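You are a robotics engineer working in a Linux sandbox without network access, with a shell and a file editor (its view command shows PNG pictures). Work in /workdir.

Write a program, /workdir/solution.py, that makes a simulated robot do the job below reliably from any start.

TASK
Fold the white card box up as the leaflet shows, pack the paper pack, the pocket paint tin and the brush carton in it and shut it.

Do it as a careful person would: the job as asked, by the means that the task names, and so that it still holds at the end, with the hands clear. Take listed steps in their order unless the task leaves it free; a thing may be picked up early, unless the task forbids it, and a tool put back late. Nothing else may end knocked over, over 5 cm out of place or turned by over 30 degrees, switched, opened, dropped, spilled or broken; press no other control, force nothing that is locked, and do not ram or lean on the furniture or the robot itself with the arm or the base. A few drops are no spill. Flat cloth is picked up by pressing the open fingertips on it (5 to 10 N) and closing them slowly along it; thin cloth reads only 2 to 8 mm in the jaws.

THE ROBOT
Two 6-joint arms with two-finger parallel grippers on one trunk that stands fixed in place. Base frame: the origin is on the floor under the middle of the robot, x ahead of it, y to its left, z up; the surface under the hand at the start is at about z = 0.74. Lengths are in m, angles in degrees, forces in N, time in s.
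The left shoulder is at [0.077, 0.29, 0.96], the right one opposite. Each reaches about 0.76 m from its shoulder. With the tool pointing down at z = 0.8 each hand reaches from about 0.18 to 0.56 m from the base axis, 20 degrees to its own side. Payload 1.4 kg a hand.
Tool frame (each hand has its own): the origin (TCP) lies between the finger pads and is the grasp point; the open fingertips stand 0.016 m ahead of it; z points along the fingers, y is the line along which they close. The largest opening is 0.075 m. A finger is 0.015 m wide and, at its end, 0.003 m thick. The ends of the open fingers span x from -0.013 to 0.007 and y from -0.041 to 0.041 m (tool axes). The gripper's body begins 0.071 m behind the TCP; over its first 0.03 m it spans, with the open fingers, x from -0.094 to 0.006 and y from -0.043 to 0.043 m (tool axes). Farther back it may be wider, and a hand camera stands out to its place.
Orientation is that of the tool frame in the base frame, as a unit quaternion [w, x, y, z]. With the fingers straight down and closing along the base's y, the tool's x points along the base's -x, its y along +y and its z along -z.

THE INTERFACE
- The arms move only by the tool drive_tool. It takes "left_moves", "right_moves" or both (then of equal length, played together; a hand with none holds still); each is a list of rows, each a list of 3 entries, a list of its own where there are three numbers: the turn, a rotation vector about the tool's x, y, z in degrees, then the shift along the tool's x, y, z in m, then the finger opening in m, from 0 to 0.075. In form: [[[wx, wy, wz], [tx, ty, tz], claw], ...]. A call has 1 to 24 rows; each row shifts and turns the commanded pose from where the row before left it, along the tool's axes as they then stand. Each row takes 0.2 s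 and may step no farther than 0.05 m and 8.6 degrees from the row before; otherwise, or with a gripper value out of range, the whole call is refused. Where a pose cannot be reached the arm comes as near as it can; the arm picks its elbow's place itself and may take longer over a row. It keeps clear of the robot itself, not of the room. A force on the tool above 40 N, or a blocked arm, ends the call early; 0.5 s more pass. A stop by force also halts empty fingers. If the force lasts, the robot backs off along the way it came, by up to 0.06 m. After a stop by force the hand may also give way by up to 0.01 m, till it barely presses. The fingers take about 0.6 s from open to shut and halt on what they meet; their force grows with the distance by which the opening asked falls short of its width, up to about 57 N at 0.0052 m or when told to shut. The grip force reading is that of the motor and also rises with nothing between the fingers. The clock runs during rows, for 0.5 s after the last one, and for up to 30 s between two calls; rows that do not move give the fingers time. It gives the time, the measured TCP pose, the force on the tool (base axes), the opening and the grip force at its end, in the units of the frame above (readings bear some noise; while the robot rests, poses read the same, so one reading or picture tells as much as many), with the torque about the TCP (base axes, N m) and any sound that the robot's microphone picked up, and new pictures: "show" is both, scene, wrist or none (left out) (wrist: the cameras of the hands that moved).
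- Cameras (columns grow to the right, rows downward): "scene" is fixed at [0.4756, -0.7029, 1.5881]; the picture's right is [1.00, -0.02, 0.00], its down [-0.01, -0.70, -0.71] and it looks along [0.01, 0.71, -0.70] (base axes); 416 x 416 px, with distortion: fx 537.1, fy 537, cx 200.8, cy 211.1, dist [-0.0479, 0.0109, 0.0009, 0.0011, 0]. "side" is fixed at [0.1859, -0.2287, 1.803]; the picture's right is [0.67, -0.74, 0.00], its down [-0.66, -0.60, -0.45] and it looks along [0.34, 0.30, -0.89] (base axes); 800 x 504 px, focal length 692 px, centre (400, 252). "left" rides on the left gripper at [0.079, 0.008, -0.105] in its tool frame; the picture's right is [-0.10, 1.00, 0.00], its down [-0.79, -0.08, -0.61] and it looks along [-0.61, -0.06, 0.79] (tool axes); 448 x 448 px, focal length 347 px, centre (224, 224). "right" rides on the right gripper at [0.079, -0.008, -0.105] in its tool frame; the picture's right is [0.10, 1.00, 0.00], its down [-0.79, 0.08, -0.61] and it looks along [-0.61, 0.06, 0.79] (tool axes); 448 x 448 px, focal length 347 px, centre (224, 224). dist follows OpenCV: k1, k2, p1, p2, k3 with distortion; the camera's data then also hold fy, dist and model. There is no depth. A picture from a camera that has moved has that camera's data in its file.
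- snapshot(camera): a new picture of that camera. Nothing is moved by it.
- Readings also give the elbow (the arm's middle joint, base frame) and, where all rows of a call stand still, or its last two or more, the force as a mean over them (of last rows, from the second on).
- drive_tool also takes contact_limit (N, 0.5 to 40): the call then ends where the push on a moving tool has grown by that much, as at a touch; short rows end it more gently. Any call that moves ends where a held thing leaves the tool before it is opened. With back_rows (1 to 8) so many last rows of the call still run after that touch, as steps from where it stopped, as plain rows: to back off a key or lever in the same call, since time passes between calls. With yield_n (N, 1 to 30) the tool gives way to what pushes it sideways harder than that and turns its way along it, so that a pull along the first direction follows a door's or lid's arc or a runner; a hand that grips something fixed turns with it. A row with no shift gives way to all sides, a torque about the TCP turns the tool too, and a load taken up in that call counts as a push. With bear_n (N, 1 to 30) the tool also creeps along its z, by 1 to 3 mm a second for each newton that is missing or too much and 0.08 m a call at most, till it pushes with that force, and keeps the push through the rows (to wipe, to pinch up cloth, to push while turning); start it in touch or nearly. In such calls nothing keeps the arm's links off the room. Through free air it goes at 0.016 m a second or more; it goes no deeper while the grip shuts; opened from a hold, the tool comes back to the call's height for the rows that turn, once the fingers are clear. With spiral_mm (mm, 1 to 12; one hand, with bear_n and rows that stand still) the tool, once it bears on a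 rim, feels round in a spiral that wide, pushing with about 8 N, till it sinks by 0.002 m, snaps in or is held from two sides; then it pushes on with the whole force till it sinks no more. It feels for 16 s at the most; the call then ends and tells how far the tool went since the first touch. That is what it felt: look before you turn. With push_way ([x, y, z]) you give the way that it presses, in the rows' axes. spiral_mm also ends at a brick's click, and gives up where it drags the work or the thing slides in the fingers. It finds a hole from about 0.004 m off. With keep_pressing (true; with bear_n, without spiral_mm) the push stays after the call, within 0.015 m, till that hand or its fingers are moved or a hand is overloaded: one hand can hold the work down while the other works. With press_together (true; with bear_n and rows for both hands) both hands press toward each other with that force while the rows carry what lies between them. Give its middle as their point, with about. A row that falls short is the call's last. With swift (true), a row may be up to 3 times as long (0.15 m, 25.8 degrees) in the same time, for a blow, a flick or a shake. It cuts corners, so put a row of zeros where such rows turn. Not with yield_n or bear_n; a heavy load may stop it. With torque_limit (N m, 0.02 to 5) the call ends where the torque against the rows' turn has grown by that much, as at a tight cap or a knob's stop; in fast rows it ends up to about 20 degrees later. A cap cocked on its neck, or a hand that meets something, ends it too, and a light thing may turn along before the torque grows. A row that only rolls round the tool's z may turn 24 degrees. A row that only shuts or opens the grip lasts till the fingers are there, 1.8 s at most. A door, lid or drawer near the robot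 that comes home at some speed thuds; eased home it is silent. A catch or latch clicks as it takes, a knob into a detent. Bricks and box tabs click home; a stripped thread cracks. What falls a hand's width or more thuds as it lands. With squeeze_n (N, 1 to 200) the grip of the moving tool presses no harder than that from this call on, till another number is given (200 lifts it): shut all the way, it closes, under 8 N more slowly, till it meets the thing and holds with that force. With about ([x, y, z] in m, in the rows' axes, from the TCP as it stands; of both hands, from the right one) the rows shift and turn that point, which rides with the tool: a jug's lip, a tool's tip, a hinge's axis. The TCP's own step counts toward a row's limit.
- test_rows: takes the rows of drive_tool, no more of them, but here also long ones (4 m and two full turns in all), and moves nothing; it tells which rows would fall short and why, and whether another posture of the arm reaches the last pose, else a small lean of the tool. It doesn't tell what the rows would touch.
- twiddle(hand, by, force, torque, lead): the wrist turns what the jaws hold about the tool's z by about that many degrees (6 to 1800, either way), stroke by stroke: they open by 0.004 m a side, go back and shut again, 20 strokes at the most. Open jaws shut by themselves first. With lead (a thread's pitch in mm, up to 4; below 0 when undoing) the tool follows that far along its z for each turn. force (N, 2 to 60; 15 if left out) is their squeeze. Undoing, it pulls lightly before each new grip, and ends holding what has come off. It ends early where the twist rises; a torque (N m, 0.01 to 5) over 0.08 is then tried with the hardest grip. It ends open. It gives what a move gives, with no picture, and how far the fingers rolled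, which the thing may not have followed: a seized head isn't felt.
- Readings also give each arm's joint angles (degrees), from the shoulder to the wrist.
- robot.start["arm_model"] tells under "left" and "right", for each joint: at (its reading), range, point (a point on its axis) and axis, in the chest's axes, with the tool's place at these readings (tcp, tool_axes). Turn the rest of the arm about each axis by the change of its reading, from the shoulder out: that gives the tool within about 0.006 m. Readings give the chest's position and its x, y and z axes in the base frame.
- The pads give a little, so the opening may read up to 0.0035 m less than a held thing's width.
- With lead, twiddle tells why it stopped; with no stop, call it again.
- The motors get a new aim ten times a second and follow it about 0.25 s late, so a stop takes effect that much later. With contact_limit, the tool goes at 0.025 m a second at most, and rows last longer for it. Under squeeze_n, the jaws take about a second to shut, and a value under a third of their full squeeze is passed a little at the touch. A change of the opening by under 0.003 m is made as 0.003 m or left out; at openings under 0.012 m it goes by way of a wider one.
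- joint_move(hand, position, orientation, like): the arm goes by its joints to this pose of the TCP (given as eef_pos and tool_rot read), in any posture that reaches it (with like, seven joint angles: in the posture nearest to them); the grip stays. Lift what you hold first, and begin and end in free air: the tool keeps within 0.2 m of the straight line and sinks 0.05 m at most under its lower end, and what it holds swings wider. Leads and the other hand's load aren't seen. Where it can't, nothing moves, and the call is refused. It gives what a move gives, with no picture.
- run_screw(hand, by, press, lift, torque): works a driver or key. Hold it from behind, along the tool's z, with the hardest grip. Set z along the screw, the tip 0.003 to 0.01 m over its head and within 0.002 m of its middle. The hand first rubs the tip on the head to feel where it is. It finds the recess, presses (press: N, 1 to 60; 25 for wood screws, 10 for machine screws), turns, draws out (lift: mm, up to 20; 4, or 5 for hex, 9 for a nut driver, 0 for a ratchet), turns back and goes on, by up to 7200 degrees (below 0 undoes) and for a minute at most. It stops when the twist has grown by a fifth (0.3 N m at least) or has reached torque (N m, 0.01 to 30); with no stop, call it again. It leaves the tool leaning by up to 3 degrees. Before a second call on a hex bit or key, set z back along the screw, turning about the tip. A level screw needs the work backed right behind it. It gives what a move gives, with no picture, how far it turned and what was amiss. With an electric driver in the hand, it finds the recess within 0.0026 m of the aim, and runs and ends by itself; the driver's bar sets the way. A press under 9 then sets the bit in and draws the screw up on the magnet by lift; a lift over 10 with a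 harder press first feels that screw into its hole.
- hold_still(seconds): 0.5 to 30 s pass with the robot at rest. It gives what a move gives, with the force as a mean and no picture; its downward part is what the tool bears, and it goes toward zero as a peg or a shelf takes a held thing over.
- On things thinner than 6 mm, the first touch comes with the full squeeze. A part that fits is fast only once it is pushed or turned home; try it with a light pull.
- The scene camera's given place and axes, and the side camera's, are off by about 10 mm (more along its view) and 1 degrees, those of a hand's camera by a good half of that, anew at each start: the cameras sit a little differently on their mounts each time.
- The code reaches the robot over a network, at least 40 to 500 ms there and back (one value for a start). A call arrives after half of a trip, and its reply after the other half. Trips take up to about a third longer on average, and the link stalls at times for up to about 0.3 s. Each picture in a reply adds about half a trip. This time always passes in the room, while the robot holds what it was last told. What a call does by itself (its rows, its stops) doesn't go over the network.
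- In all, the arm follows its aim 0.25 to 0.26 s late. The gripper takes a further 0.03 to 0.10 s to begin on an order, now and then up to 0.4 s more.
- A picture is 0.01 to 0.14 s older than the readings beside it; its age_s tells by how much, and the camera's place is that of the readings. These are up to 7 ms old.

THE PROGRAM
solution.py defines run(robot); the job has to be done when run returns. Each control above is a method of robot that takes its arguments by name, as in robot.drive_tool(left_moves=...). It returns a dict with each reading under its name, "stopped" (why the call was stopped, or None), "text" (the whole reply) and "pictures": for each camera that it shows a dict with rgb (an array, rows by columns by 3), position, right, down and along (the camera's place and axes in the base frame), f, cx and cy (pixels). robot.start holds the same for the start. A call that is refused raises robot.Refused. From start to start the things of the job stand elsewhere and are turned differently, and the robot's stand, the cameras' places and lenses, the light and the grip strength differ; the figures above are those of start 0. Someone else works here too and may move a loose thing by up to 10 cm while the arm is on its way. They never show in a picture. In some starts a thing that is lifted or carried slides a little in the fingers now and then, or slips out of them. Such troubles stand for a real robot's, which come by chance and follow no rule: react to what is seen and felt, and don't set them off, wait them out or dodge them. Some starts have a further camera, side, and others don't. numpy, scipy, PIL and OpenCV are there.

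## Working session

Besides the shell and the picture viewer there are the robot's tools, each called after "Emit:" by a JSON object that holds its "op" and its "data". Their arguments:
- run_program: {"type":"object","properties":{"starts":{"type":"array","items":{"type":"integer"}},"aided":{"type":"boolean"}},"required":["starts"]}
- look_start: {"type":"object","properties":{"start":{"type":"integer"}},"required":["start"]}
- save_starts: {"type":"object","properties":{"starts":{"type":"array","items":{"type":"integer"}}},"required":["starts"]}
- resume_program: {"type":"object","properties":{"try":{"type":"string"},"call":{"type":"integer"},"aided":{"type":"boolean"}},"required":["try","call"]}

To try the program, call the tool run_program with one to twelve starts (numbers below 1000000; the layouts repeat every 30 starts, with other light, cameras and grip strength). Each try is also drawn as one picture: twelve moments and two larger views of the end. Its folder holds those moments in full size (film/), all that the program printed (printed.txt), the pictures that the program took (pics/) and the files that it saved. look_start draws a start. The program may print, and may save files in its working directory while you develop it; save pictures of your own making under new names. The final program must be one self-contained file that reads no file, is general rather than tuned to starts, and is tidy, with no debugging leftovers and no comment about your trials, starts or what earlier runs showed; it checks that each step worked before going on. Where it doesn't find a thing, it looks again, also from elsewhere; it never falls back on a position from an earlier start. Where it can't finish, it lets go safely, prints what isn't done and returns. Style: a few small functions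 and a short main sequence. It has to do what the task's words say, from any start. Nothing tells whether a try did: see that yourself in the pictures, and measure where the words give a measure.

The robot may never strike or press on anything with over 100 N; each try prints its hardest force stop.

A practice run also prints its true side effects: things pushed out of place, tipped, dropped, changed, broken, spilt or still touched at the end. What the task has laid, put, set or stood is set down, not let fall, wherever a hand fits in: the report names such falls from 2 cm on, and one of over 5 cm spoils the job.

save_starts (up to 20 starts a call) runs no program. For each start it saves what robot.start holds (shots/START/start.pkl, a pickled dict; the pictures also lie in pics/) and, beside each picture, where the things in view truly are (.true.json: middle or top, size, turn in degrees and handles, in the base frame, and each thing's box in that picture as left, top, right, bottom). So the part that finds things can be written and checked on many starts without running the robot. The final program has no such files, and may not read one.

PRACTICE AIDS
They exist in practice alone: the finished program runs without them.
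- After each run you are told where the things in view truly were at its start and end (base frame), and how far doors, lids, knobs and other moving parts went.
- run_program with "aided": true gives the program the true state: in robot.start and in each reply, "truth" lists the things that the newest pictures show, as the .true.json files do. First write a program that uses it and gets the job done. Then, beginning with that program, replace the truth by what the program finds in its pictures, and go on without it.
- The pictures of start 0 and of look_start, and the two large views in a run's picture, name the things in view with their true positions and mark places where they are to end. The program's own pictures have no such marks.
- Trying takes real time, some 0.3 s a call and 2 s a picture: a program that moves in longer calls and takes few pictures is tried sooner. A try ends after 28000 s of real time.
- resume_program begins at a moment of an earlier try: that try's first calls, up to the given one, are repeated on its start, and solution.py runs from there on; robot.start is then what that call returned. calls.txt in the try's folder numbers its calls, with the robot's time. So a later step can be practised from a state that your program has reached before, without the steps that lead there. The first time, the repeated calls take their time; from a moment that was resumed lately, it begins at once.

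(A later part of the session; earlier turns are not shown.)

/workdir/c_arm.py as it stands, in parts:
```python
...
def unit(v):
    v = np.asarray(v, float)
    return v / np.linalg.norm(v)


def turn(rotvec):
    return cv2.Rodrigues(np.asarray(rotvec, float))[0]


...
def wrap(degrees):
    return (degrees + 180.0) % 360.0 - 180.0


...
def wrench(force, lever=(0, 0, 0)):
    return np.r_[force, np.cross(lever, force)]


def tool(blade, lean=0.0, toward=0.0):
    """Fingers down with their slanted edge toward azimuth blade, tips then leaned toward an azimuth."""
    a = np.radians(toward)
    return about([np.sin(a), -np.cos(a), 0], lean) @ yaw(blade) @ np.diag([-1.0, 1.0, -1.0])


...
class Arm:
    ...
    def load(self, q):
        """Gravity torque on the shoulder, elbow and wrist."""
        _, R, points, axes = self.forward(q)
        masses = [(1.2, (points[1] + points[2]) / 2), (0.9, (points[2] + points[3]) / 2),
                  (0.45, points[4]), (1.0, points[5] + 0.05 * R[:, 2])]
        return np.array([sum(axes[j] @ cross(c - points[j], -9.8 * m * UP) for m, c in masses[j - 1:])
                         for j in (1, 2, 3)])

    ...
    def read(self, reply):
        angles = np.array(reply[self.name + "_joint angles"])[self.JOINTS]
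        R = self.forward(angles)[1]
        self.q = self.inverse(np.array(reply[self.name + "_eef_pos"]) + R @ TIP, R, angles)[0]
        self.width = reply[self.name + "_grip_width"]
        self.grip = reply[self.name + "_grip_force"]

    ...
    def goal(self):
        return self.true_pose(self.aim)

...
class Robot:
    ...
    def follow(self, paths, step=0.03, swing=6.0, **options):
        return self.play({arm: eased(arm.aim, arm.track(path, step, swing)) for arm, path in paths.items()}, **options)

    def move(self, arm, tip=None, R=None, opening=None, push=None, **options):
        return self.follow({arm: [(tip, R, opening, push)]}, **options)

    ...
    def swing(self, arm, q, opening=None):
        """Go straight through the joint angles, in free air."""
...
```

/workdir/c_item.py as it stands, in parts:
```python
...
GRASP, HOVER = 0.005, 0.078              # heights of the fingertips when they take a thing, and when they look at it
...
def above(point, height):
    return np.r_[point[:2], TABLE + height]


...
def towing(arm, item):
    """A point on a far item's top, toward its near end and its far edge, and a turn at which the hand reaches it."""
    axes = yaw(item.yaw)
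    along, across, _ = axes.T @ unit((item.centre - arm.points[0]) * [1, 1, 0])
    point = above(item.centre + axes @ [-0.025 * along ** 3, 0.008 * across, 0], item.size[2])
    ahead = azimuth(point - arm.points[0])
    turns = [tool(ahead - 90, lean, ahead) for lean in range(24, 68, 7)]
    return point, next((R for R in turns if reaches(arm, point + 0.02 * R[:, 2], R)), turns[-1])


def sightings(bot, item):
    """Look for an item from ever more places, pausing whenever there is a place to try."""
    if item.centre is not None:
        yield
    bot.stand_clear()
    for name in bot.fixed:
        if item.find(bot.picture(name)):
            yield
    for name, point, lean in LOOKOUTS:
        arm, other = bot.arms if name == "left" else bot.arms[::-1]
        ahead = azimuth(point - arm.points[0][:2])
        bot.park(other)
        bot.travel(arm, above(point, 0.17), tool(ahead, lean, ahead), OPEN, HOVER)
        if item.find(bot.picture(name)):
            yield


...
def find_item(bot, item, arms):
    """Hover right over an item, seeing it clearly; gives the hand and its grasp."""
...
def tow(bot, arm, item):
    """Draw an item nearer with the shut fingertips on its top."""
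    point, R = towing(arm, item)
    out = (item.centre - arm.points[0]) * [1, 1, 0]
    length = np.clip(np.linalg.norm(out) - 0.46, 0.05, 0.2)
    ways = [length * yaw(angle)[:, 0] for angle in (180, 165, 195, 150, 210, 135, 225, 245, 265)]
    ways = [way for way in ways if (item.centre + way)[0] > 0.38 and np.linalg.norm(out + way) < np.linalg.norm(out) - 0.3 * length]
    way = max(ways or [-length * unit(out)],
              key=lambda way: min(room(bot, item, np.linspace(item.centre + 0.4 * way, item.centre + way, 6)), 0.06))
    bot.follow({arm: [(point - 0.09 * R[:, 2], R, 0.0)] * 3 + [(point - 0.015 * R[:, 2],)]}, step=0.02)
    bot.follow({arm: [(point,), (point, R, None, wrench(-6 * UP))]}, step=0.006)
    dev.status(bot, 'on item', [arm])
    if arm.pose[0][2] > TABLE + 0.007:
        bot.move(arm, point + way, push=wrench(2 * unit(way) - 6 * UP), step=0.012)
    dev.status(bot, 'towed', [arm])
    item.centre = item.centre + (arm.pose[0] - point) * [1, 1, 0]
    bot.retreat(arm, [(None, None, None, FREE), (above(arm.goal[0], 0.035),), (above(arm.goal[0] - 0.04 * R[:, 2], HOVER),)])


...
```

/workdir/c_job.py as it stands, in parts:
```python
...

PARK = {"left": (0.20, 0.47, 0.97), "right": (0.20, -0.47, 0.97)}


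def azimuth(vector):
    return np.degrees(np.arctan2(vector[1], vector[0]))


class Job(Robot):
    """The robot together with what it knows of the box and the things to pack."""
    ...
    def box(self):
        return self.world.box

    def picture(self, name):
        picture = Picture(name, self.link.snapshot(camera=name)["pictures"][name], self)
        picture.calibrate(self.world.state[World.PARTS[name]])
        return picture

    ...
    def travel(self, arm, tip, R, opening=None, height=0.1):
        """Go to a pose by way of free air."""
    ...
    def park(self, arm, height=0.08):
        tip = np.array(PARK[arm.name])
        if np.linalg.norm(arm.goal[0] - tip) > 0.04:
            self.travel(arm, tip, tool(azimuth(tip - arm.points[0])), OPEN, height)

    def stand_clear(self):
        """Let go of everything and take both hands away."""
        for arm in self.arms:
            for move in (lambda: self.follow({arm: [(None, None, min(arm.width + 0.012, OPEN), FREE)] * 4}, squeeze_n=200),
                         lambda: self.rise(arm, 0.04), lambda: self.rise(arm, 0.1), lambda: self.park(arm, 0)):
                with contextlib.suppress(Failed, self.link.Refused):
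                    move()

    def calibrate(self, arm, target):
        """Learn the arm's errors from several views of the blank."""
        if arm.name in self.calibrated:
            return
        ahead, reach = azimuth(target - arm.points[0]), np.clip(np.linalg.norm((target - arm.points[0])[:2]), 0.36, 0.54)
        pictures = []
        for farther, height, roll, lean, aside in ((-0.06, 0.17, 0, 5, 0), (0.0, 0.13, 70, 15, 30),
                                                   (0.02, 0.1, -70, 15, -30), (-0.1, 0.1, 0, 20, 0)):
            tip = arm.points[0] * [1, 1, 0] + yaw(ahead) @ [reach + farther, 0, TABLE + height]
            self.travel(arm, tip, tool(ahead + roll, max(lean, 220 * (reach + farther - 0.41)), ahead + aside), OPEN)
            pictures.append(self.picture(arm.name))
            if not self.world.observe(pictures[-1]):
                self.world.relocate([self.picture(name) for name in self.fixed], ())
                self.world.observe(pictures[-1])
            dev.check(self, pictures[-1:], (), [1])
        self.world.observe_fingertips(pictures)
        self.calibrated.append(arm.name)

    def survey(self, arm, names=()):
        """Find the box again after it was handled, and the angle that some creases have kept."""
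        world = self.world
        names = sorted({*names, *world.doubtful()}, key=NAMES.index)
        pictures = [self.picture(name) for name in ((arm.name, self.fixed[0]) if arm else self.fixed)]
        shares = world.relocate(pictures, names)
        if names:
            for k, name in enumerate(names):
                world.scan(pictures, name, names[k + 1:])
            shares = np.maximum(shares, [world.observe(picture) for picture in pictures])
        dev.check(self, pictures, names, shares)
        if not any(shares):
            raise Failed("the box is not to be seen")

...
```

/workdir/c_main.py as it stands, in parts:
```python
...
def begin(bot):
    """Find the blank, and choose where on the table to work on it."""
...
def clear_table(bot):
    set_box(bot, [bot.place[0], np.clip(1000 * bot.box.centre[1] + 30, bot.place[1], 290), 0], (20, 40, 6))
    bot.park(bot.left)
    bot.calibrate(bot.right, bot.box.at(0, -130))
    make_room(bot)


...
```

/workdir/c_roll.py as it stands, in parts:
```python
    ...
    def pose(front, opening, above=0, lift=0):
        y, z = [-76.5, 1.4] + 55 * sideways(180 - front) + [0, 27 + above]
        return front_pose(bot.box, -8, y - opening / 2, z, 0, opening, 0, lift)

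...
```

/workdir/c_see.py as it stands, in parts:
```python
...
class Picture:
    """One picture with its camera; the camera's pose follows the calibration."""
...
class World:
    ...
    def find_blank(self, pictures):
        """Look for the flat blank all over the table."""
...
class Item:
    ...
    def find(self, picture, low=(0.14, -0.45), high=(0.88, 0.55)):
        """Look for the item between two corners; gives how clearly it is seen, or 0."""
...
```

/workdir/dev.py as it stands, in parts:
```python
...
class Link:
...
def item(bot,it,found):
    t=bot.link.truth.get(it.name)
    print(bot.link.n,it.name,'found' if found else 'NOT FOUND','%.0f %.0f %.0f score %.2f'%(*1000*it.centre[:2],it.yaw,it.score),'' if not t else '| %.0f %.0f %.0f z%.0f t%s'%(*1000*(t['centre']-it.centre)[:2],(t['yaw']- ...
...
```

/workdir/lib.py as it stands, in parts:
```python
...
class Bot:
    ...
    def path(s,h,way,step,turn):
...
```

```bash
cd /workdir && python3 - <<'E'
import re
def sub(f,a,b):
    s=open(f).read();assert s.count(a)==1,(f,a,s.count(a));open(f,'w').write(s.replace(a,b))
sub('c_job.py','''    def calibrate(self, arm, target):''','''    def overview(self):
        """Pictures from the fixed cameras, for which the parked left arm turns out of their way."""
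        self.stand_clear()
        arm, parked = self.left, self.left.aim
        if np.linalg.norm(arm.goal[0] - PARK["left"]) < 0.04:
            self.swing(arm, np.r_[100 * arm.axes[0, 2], parked[1:]])
        pictures = [self.picture(name) for name in self.fixed]
        self.swing(arm, parked)
        return pictures

    def lookouts(self, names):
        """Pictures from the hands' cameras, each from another place high over the table."""
        for name in names:
            arm, other = self.arms if name == "left" else self.arms[::-1]
            for point, lean in LOOKOUTS[name]:
                ahead = azimuth(point - arm.points[0][:2])
                self.park(other)
                self.travel(arm, np.r_[point, TABLE + 0.17], tool(ahead, lean, ahead), OPEN, 0.08)
                yield self.picture(name)

    def calibrate(self, arm, target):''')
sub('c_job.py','''"right": (0.20, -0.47, 0.97)}
''','''"right": (0.20, -0.47, 0.97)}
LOOKOUTS = {"left": [((0.42, 0.17), 10), ((0.46, 0.06), 20)],
            "right": [((0.42, -0.14), 15), ((0.31, -0.2), 0), ((0.58, -0.14), 35), ((0.48, -0.32), 20)]}
''')
sub('c_job.py','''        pictures = [self.picture(name) for name in ((arm.name, self.fixed[0]) if arm else self.fixed)]
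''','''        pictures = [self.picture(name) for name in (arm.name, self.fixed[0])] if arm else self.overview()
''')
s=open('c_item.py').read()
s=re.sub(r'LOOKOUTS = \[.*?20\)\]\n','',s,flags=re.S,count=1);open('c_item.py','w').write(s)
sub('c_item.py','''    bot.stand_clear()
    for name in bot.fixed:
        if item.find(bot.picture(name)):
            yield
    for name, point, lean in LOOKOUTS:
        arm, other = bot.arms if name == "left" else bot.arms[::-1]
        ahead = azimuth(point - arm.points[0][:2])
        bot.park(other)
        bot.travel(arm, above(point, 0.17), tool(ahead, lean, ahead), OPEN, HOVER)
        if item.find(bot.picture(name)):
            yield
''','''    for picture in itertools.chain(bot.overview(), bot.lookouts(("right", "left"))):
        if item.find(picture):
            yield
''')
sub('c_main.py','''    bot.stand_clear()
    pictures = [bot.picture(name) for name in bot.fixed]
    if not bot.world.find_blank(pictures):
''','''    pictures = bot.overview()
    if not bot.world.find_blank(pictures) and not any(bot.world.find_blank([view]) for view in bot.lookouts(("left", "right"))):
''')
E
head -12 c_item.py
cat > x_fb.py <<'E'
import pickle,sys,json,glob
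from c_job import *
from multiprocessing import Pool
class L:
    def __init__(s,st): s.start=st
def one(i):
    cv2.setNumThreads(1)
    st=pickle.load(open(f'shots/{i}/start.pkl','rb'))
    t=json.load(open(glob.glob(f'shots/{i}/pics/*side.true.json')[0]))
    t=t if isinstance(t,list) else t['things']
    t=[x for x in t if x['name']=='white card box'][0]
    bot=Job(L(st));p=Picture('left',st['pictures']['left'],bot)
    ok=bot.world.find_blank([p]);c=bot.box.centre
    return '%d %s %.0f %.0f %.0f'%(i,ok,1000*(t['centre'][0]-c[0]),1000*(t['centre'][1]-c[1]),wrap(t['yaw']-bot.box.yaw))
print('; '.join(Pool(8).map(one,range(30))))
E
python3 x_fb.py; grep -n -B12 -A12 "STOP" runs/114_start73/log.txt | cut -c1-170 | sed -n 1,70p
```

```text
from c_roll import *

# ---------------------------------------------------------------- the things to pack

GRASP, HOVER = 0.005, 0.078              # heights of the fingertips when they take a thing, and when they look at it


def above(point, height):
    return np.r_[point[:2], TABLE + height]


def before(item, R):
0 True 9 8 -0; 1 True -1 4 -0; 2 True 8 2 0; 3 True 8 14 2; 4 True 4 6 2; 5 True 1 -6 -2; 6 True 11 11 2; 7 True -3 -5 -3; 8 True 2 4 0; 9 True -5 -3 -0; 10 True -11 4 -2; 11 True 6 4 -2; 12 True 4 15 -1; 13 True -6 5 1; 14 False 23 -90 -172; 15 True -4 -12 -4; 16 True 12 10 -0; 17 True 1 3 -0; 18 True 7 11 0; 19 True 4 4 1; 20 True 8 -7 -2; 21 True 1 5 0; 22 True 15 -11 -3; 23 True -15 3 2; 24 True 9 -11 -4; 25 True -2 -15 -2; 26 True 10 4 -2; 27 True 3 -5 -5; 28 True -3 6 0; 29 True -8 -1 -0
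90-313 see at 411 203 -1  | 4 -3 -1 t0
91-315 pinched r(-9,-133,31)F(0,0,-0)g2 top=7 inner=83 | 4 -3 -1 t0
92-316 lifted r(-7,-115,72)F(-0,-0,6)g2 front=47 top=3 inner=40 | 4 -3 -1 t0
93-317 lowered r(-9,-131,47)F(0,0,0)g40 front=22 inner=63 | 4 -3 -1 t0
94-320 miss 1 1 r(-10,-123,50)F(0,-0,1)g75  | 4 -3 -1 t0
95-321 miss 0 0 r(-6,-118,37)F(3,6,-5)g75  | 4 -3 -1 t0
96-321 behind r(-6,-118,37)F(3,6,-5)g75  | 4 -3 -1 t0
97-322 raised r(-23,-52,73)F(0,7,-3)g75 l(17,22,1)F(-1,-2,-21)g0 LF=93 front=91 RF=93 | 4 -3 -1 t0
98-324 miss -1 -3 r(-32,-60,64)F(-3,-3,5)g60 LF=89 front=87 RF=89 | 4 -3 -1 t0
99-325 miss -2 -1 r(-35,-63,56)F(2,5,-8)g43 front=90 inner=73 | 4 -2 -1 t0
100-326 miss 0 -1 r(-36,-65,50)F(2,3,-12)g43 top=5 inner=86 | 4 -2 -1 t0
101-329 miss 1 -2 r(-36,-67,42)F(3,1,-15)g41 L=80 top=10 R=80 inner=98 | 4 -3 -1 t0
102:  STOP 331 stopped in row 1 (right hand): the held thing left the tool; the commanded pose is now the measured one
103-333 miss -3 1 r(-33,-65,31)F(1,-2,-11)g35 L=84 top=18 R=84 inner=112 | 4 -3 -1 t0
104:  STOP 336 stopped in row 1 (right hand): the held thing left the tool; the commanded pose is now the measured one
105-337 miss 3 15 r(-35,-72,10)F(-1,-3,-4)g27 L=87 top=39 R=87 inner=123 | 4 -3 -1 t0
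106-340 miss -2 9 r(-38,-71,10)F(-2,-4,5)g17 top=47 | 4 -3 -1 t0
107-341 clamped r(-38,-73,10)F(-1,-1,-0)g9 l(17,22,1)F(-0,-2,-21)g0 top=57 | 4 -3 -1 t0
108-347 pressed l(45,-85,45)F(0,-2,-29)g0 r(-39,-80,10)F(0,0,1)g12 top=70 inner=108 | -0 -10 -0 t1
109:  STOP 348 stopped in row 2 (left hand): the force on the tool passed its limit at 40 N (the readings are from after the 
110-349 wiggle gf44 l(39,-67,12)F(0,3,-13)g0 r(-39,-80,11)F(0,0,1)g8  | 1 -10 -0 t0
111-      front 90.0 top 72.2 inner 108.0
112-350 wiggle gf1 l(39,-65,7)F(0,4,-10)g0 r(-38,-78,12)F(-0,-0,0)g13 top=66 | 1 -9 -0 t1
113-      front 89.8 top 65.9 inner 109.9
114-351 wiggle gf58 l(40,-64,7)F(0,4,-10)g0 r(-38,-79,12)F(0,-0,-0)g8 inner=114 | 1 -8 -0 t1
115-      front 90.2 top 66.3 inner 113.6
116-352 wiggle gf0 l(41,-64,6)F(0,4,-10)g0 r(-38,-78,12)F(-0,-0,-0)g18 top=61 | 2 -8 -0 t2
117-      front 89.8 top 61.2 inner 112.3
118-357 pressed l(43,-99,48)F(-0,-2,-32)g0 r(-39,-81,12)F(0,0,-1)g12 top=70 inner=108 | 5 -13 -2 t0
119-358 wiggle gf58 l(43,-99,48)F(-1,-2,-32)g0 r(-39,-83,12)F(0,1,-1)g8 top=73 | 4 -13 -1 t0
120-      front 90.3 top 72.9 inner 107.4
121-  ! 359 heard: click, click
```

```bash
cd /workdir && for d in runs/112_start* runs/114_start*; do if grep -q "on item" $d/log.txt; then echo "## $d"; grep -B1 -A2 "on item" $d/log.txt | grep -v "^--" | cut -c1-110; fi; done | head -150
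```

```text
## runs/112_start45
62 paper pack found 536 -24 111 score 1.93 | -3 2 1 z8 t0
64 on item r(111,-271,13)F(1,1,-7)g0 L=48 | -5 3 0 t0
65 towed r(26,-272,14)F(-2,1,-7)g0  | -5 3 0 t0
69 paper pack found 454 -29 111 score 1.79 | -3 3 0 z8 t0
## runs/112_start46
90 paper pack found 556 58 114 score 1.81 | 12 -6 -2 z8 t0
92 on item r(142,-234,14)F(1,1,-9)g0 L=44 | 11 -1 -0 t0
93 towed r(-1,-271,15)F(-1,1,-8)g0  | 11 -1 -0 t0
97 paper pack found 417 22 114 score 1.78 | 10 -5 -2 z8 t0
## runs/112_start49
521 paper pack found 626 -124 87 score 1.88 | 12 -16 -1 z8 t0
523 on item r(229,-318,12)F(2,2,-8)g0  | 13 -5 -1 t0
524 towed r(117,-385,12)F(-4,-3,0)g0  | 13 -5 -1 t0
528 paper pack found 517 -190 87 score 1.89 | 7 -7 -1 z8 t0
## runs/112_start53
513 brush carton found 554 -118 102 score 1.66 | -1 4 0 z8 t0
515 on item r(167,-302,-5)F(0,1,-5)g0  | -9 7 0 t0
515 towed r(167,-302,-5)F(0,1,-5)g0  | -9 7 0 t0
519 brush carton found 627 -154 102 score 1.30 | -2 14 -2 z8 t0
522 brush carton found 627 -150 102 score 1.65 | -2 10 -2 z8 t0
524 on item r(250,-325,9)F(1,1,-8)g0  | -9 7 0 t0
525 towed r(108,-341,-4)F(-1,1,-4)g0  | -9 7 0 t0
529 brush carton found 539 -151 99 score 1.12 | -1 6 -2 z12 t90
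## runs/112_start54
591 brush carton found 712 -126 36 score 1.60 | 15 -29 0 z8 t0
593 on item r(322,-315,11)F(3,2,-9)g0  | 17 -9 -1 t0
594 towed r(123,-330,14)F(-2,1,-6)g0  | 17 -9 -1 t0
597 brush carton found 525 -134 33 score 1.62 | 18 -12 -3 z8 t0
## runs/114_start60
545 brush carton found 690 -162 0 score 1.76 | 0 -27 -3 z8 t0
547 on item r(256,-354,14)F(3,2,-10)g0  | 4 -8 -2 t0
548 towed r(74,-359,14)F(-1,1,-9)g0  | 4 -8 -2 t0
551 brush carton found 516 -154 3 score 1.65 | 3 -22 -3 z8 t0
## runs/114_start68
84 brush carton found 578 -56 117 score 1.69 | 6 -9 -1 z8 t0
86 on item r(163,-271,15)F(1,2,-8)g0  | 7 -3 -1 t0
87 towed r(83,-345,15)F(-3,-3,-1)g0  | 7 -3 -1 t0
90 brush carton found 500 -125 114 score 1.66 | 7 -7 1 z8 t0
## runs/114_start69
74 brush carton found 582 -8 90 score 1.62 | 6 7 1 z8 t0
76 on item r(169,-284,10)F(2,2,-9)g0  | -4 7 1 t0
77 towed r(23,-298,-2)F(-2,2,-4)g0  | -4 7 1 t0
80 brush carton found 546 -14 87 score 1.17 | 14 13 1 z8 t0
## runs/114_start73
576 brush carton found 644 -28 84 score 1.57 | 12 -2 -2 z8 t0
578 on item r(246,-226,13)F(1,1,-9)g0  | 5 2 0 t0
579 towed r(51,-239,-1)F(-2,0,-3)g0  | 5 2 0 t0
582 brush carton found 518 -29 81 score 1.08 | 9 3 -2 z12 t90
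## runs/114_start77
482 paper pack found 688 -72 159 score 1.85 | 6 -12 -1 z8 t0
484 on item r(297,-238,13)F(1,1,-8)g0 flap=60 top=79 | 7 -7 -1 t0
485 towed r(119,-149,16)F(-3,-0,-4)g0  | 7 -7 -1 t0
488 paper pack found 523 32 162 score 1.80 | 6 -10 -3 z8 t0
## runs/114_start85
540 brush carton found 580 -116 123 score 1.67 | -0 -18 -2 z8 t0
542 on item r(170,-307,13)F(1,1,-7)g0  | 1 -7 -1 t0
543 towed r(69,-320,-3)F(-2,1,-2)g0  | 1 -7 -1 t0
546 brush carton found 576 -119 123 score 0.98 | 3 -14 -2 z8 t0
548 brush carton found 580 -117 123 score 1.64 | -1 -16 -2 z8 t0
550 on item r(170,-307,13)F(1,1,-7)g0  | 1 -7 -1 t0
551 towed r(68,-321,-3)F(-2,1,-3)g0  | 1 -7 -1 t0
554 brush carton NOT FOUND 471 -130 123 score 0.68 | 87 -14 -3 z12 t90
561 brush carton found 560 -130 123 score 1.22 | -2 -14 -3 z12 t90
563 on item r(153,-322,19)F(2,1,-9)g0  | 1 -7 -1 t0
564 towed r(70,-333,-3)F(-2,1,-2)g0  | 1 -7 -1 t0
567 brush carton found 541 -138 120 score 1.20 | 2 -14 0 z8 t180
## runs/114_start89
495 brush carton found 642 -72 99 score 1.53 | 4 -13 -1 z8 t0
497 on item r(262,-244,10)F(3,2,-9)g0  | 2 -4 -1 t0
498 towed r(88,-268,-3)F(-2,1,-3)g0  | 2 -4 -1 t0
502 brush carton NOT FOUND 462 -86 99 score 0.16 | 137 -4 -3 z12 t90
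509 brush carton found 598 -80 96 score 1.35 | 1 -10 0 z12 t90
511 on item r(219,-252,17)F(1,1,-6)g0  | 2 -4 -1 t0
512 towed r(86,-276,-3)F(-2,0,-2)g0  | 2 -4 -1 t0
516 brush carton found 574 -89 93 score 1.33 | 27 0 3 z12 t90
521 brush carton found 578 -79 99 score 1.74 | 23 -10 -3 z12 t90
523 on item r(196,-255,11)F(1,1,-6)g0  | 2 -4 -1 t0
524 towed r(87,-276,-3)F(-2,1,-3)g0  | 2 -4 -1 t0
528 brush carton found 548 -88 99 score 1.41 | 3 -7 -3 z12 t90
```

```bash
cd /workdir && python3 - <<'E'
def sub(f,a,b):
    s=open(f).read();assert s.count(a)==1,(f,a,s.count(a));open(f,'w').write(s.replace(a,b))
sub('c_item.py','''    """A point on a far item's top, toward its near end and its far edge, and a turn at which the hand reaches it."""''','''    """Where a leaning finger rests on a far item's near end or hooks over its far edge, and the hand's turn."""''')
sub('c_item.py','0.008 * across','0.019 * across')
sub('c_item.py','''    if arm.pose[0][2] > TABLE + 0.007:
        bot.move(arm, point + way, push=wrench(2 * unit(way) - 6 * UP), step=0.012)
''','''    point, down = (point, 6) if arm.pose[0][2] > TABLE + 0.007 else (above(point, 0.007), 1)
    bot.follow({arm: [(tip, R, None, wrench(2 * unit(way) - down * UP)) for tip in (point, point + way)]}, step=0.012)
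''')
sub('c_item.py','"""Draw an item nearer with the shut fingertips on its top."""','"""Draw an item nearer with the shut fingers."""')
E
cat > t_tow.py <<'E'
from c_main import *
def run(robot):
    bot=Job(dev.Link(robot))
    begin(bot);clear_table(bot)
    for item in bot.items:
        for _ in range(5):
            arm,hold=find_item(bot,item,bot.arms)
            if hold: break
            tow(bot,arm,item)
    bot.stand_clear()
E
cat > solution.py <<'E'
import sys
sys.path.insert(0,'/workdir')
import dev
dev.NOSIDE=True
from t_tow import run
E
```

```text
(no output)
```

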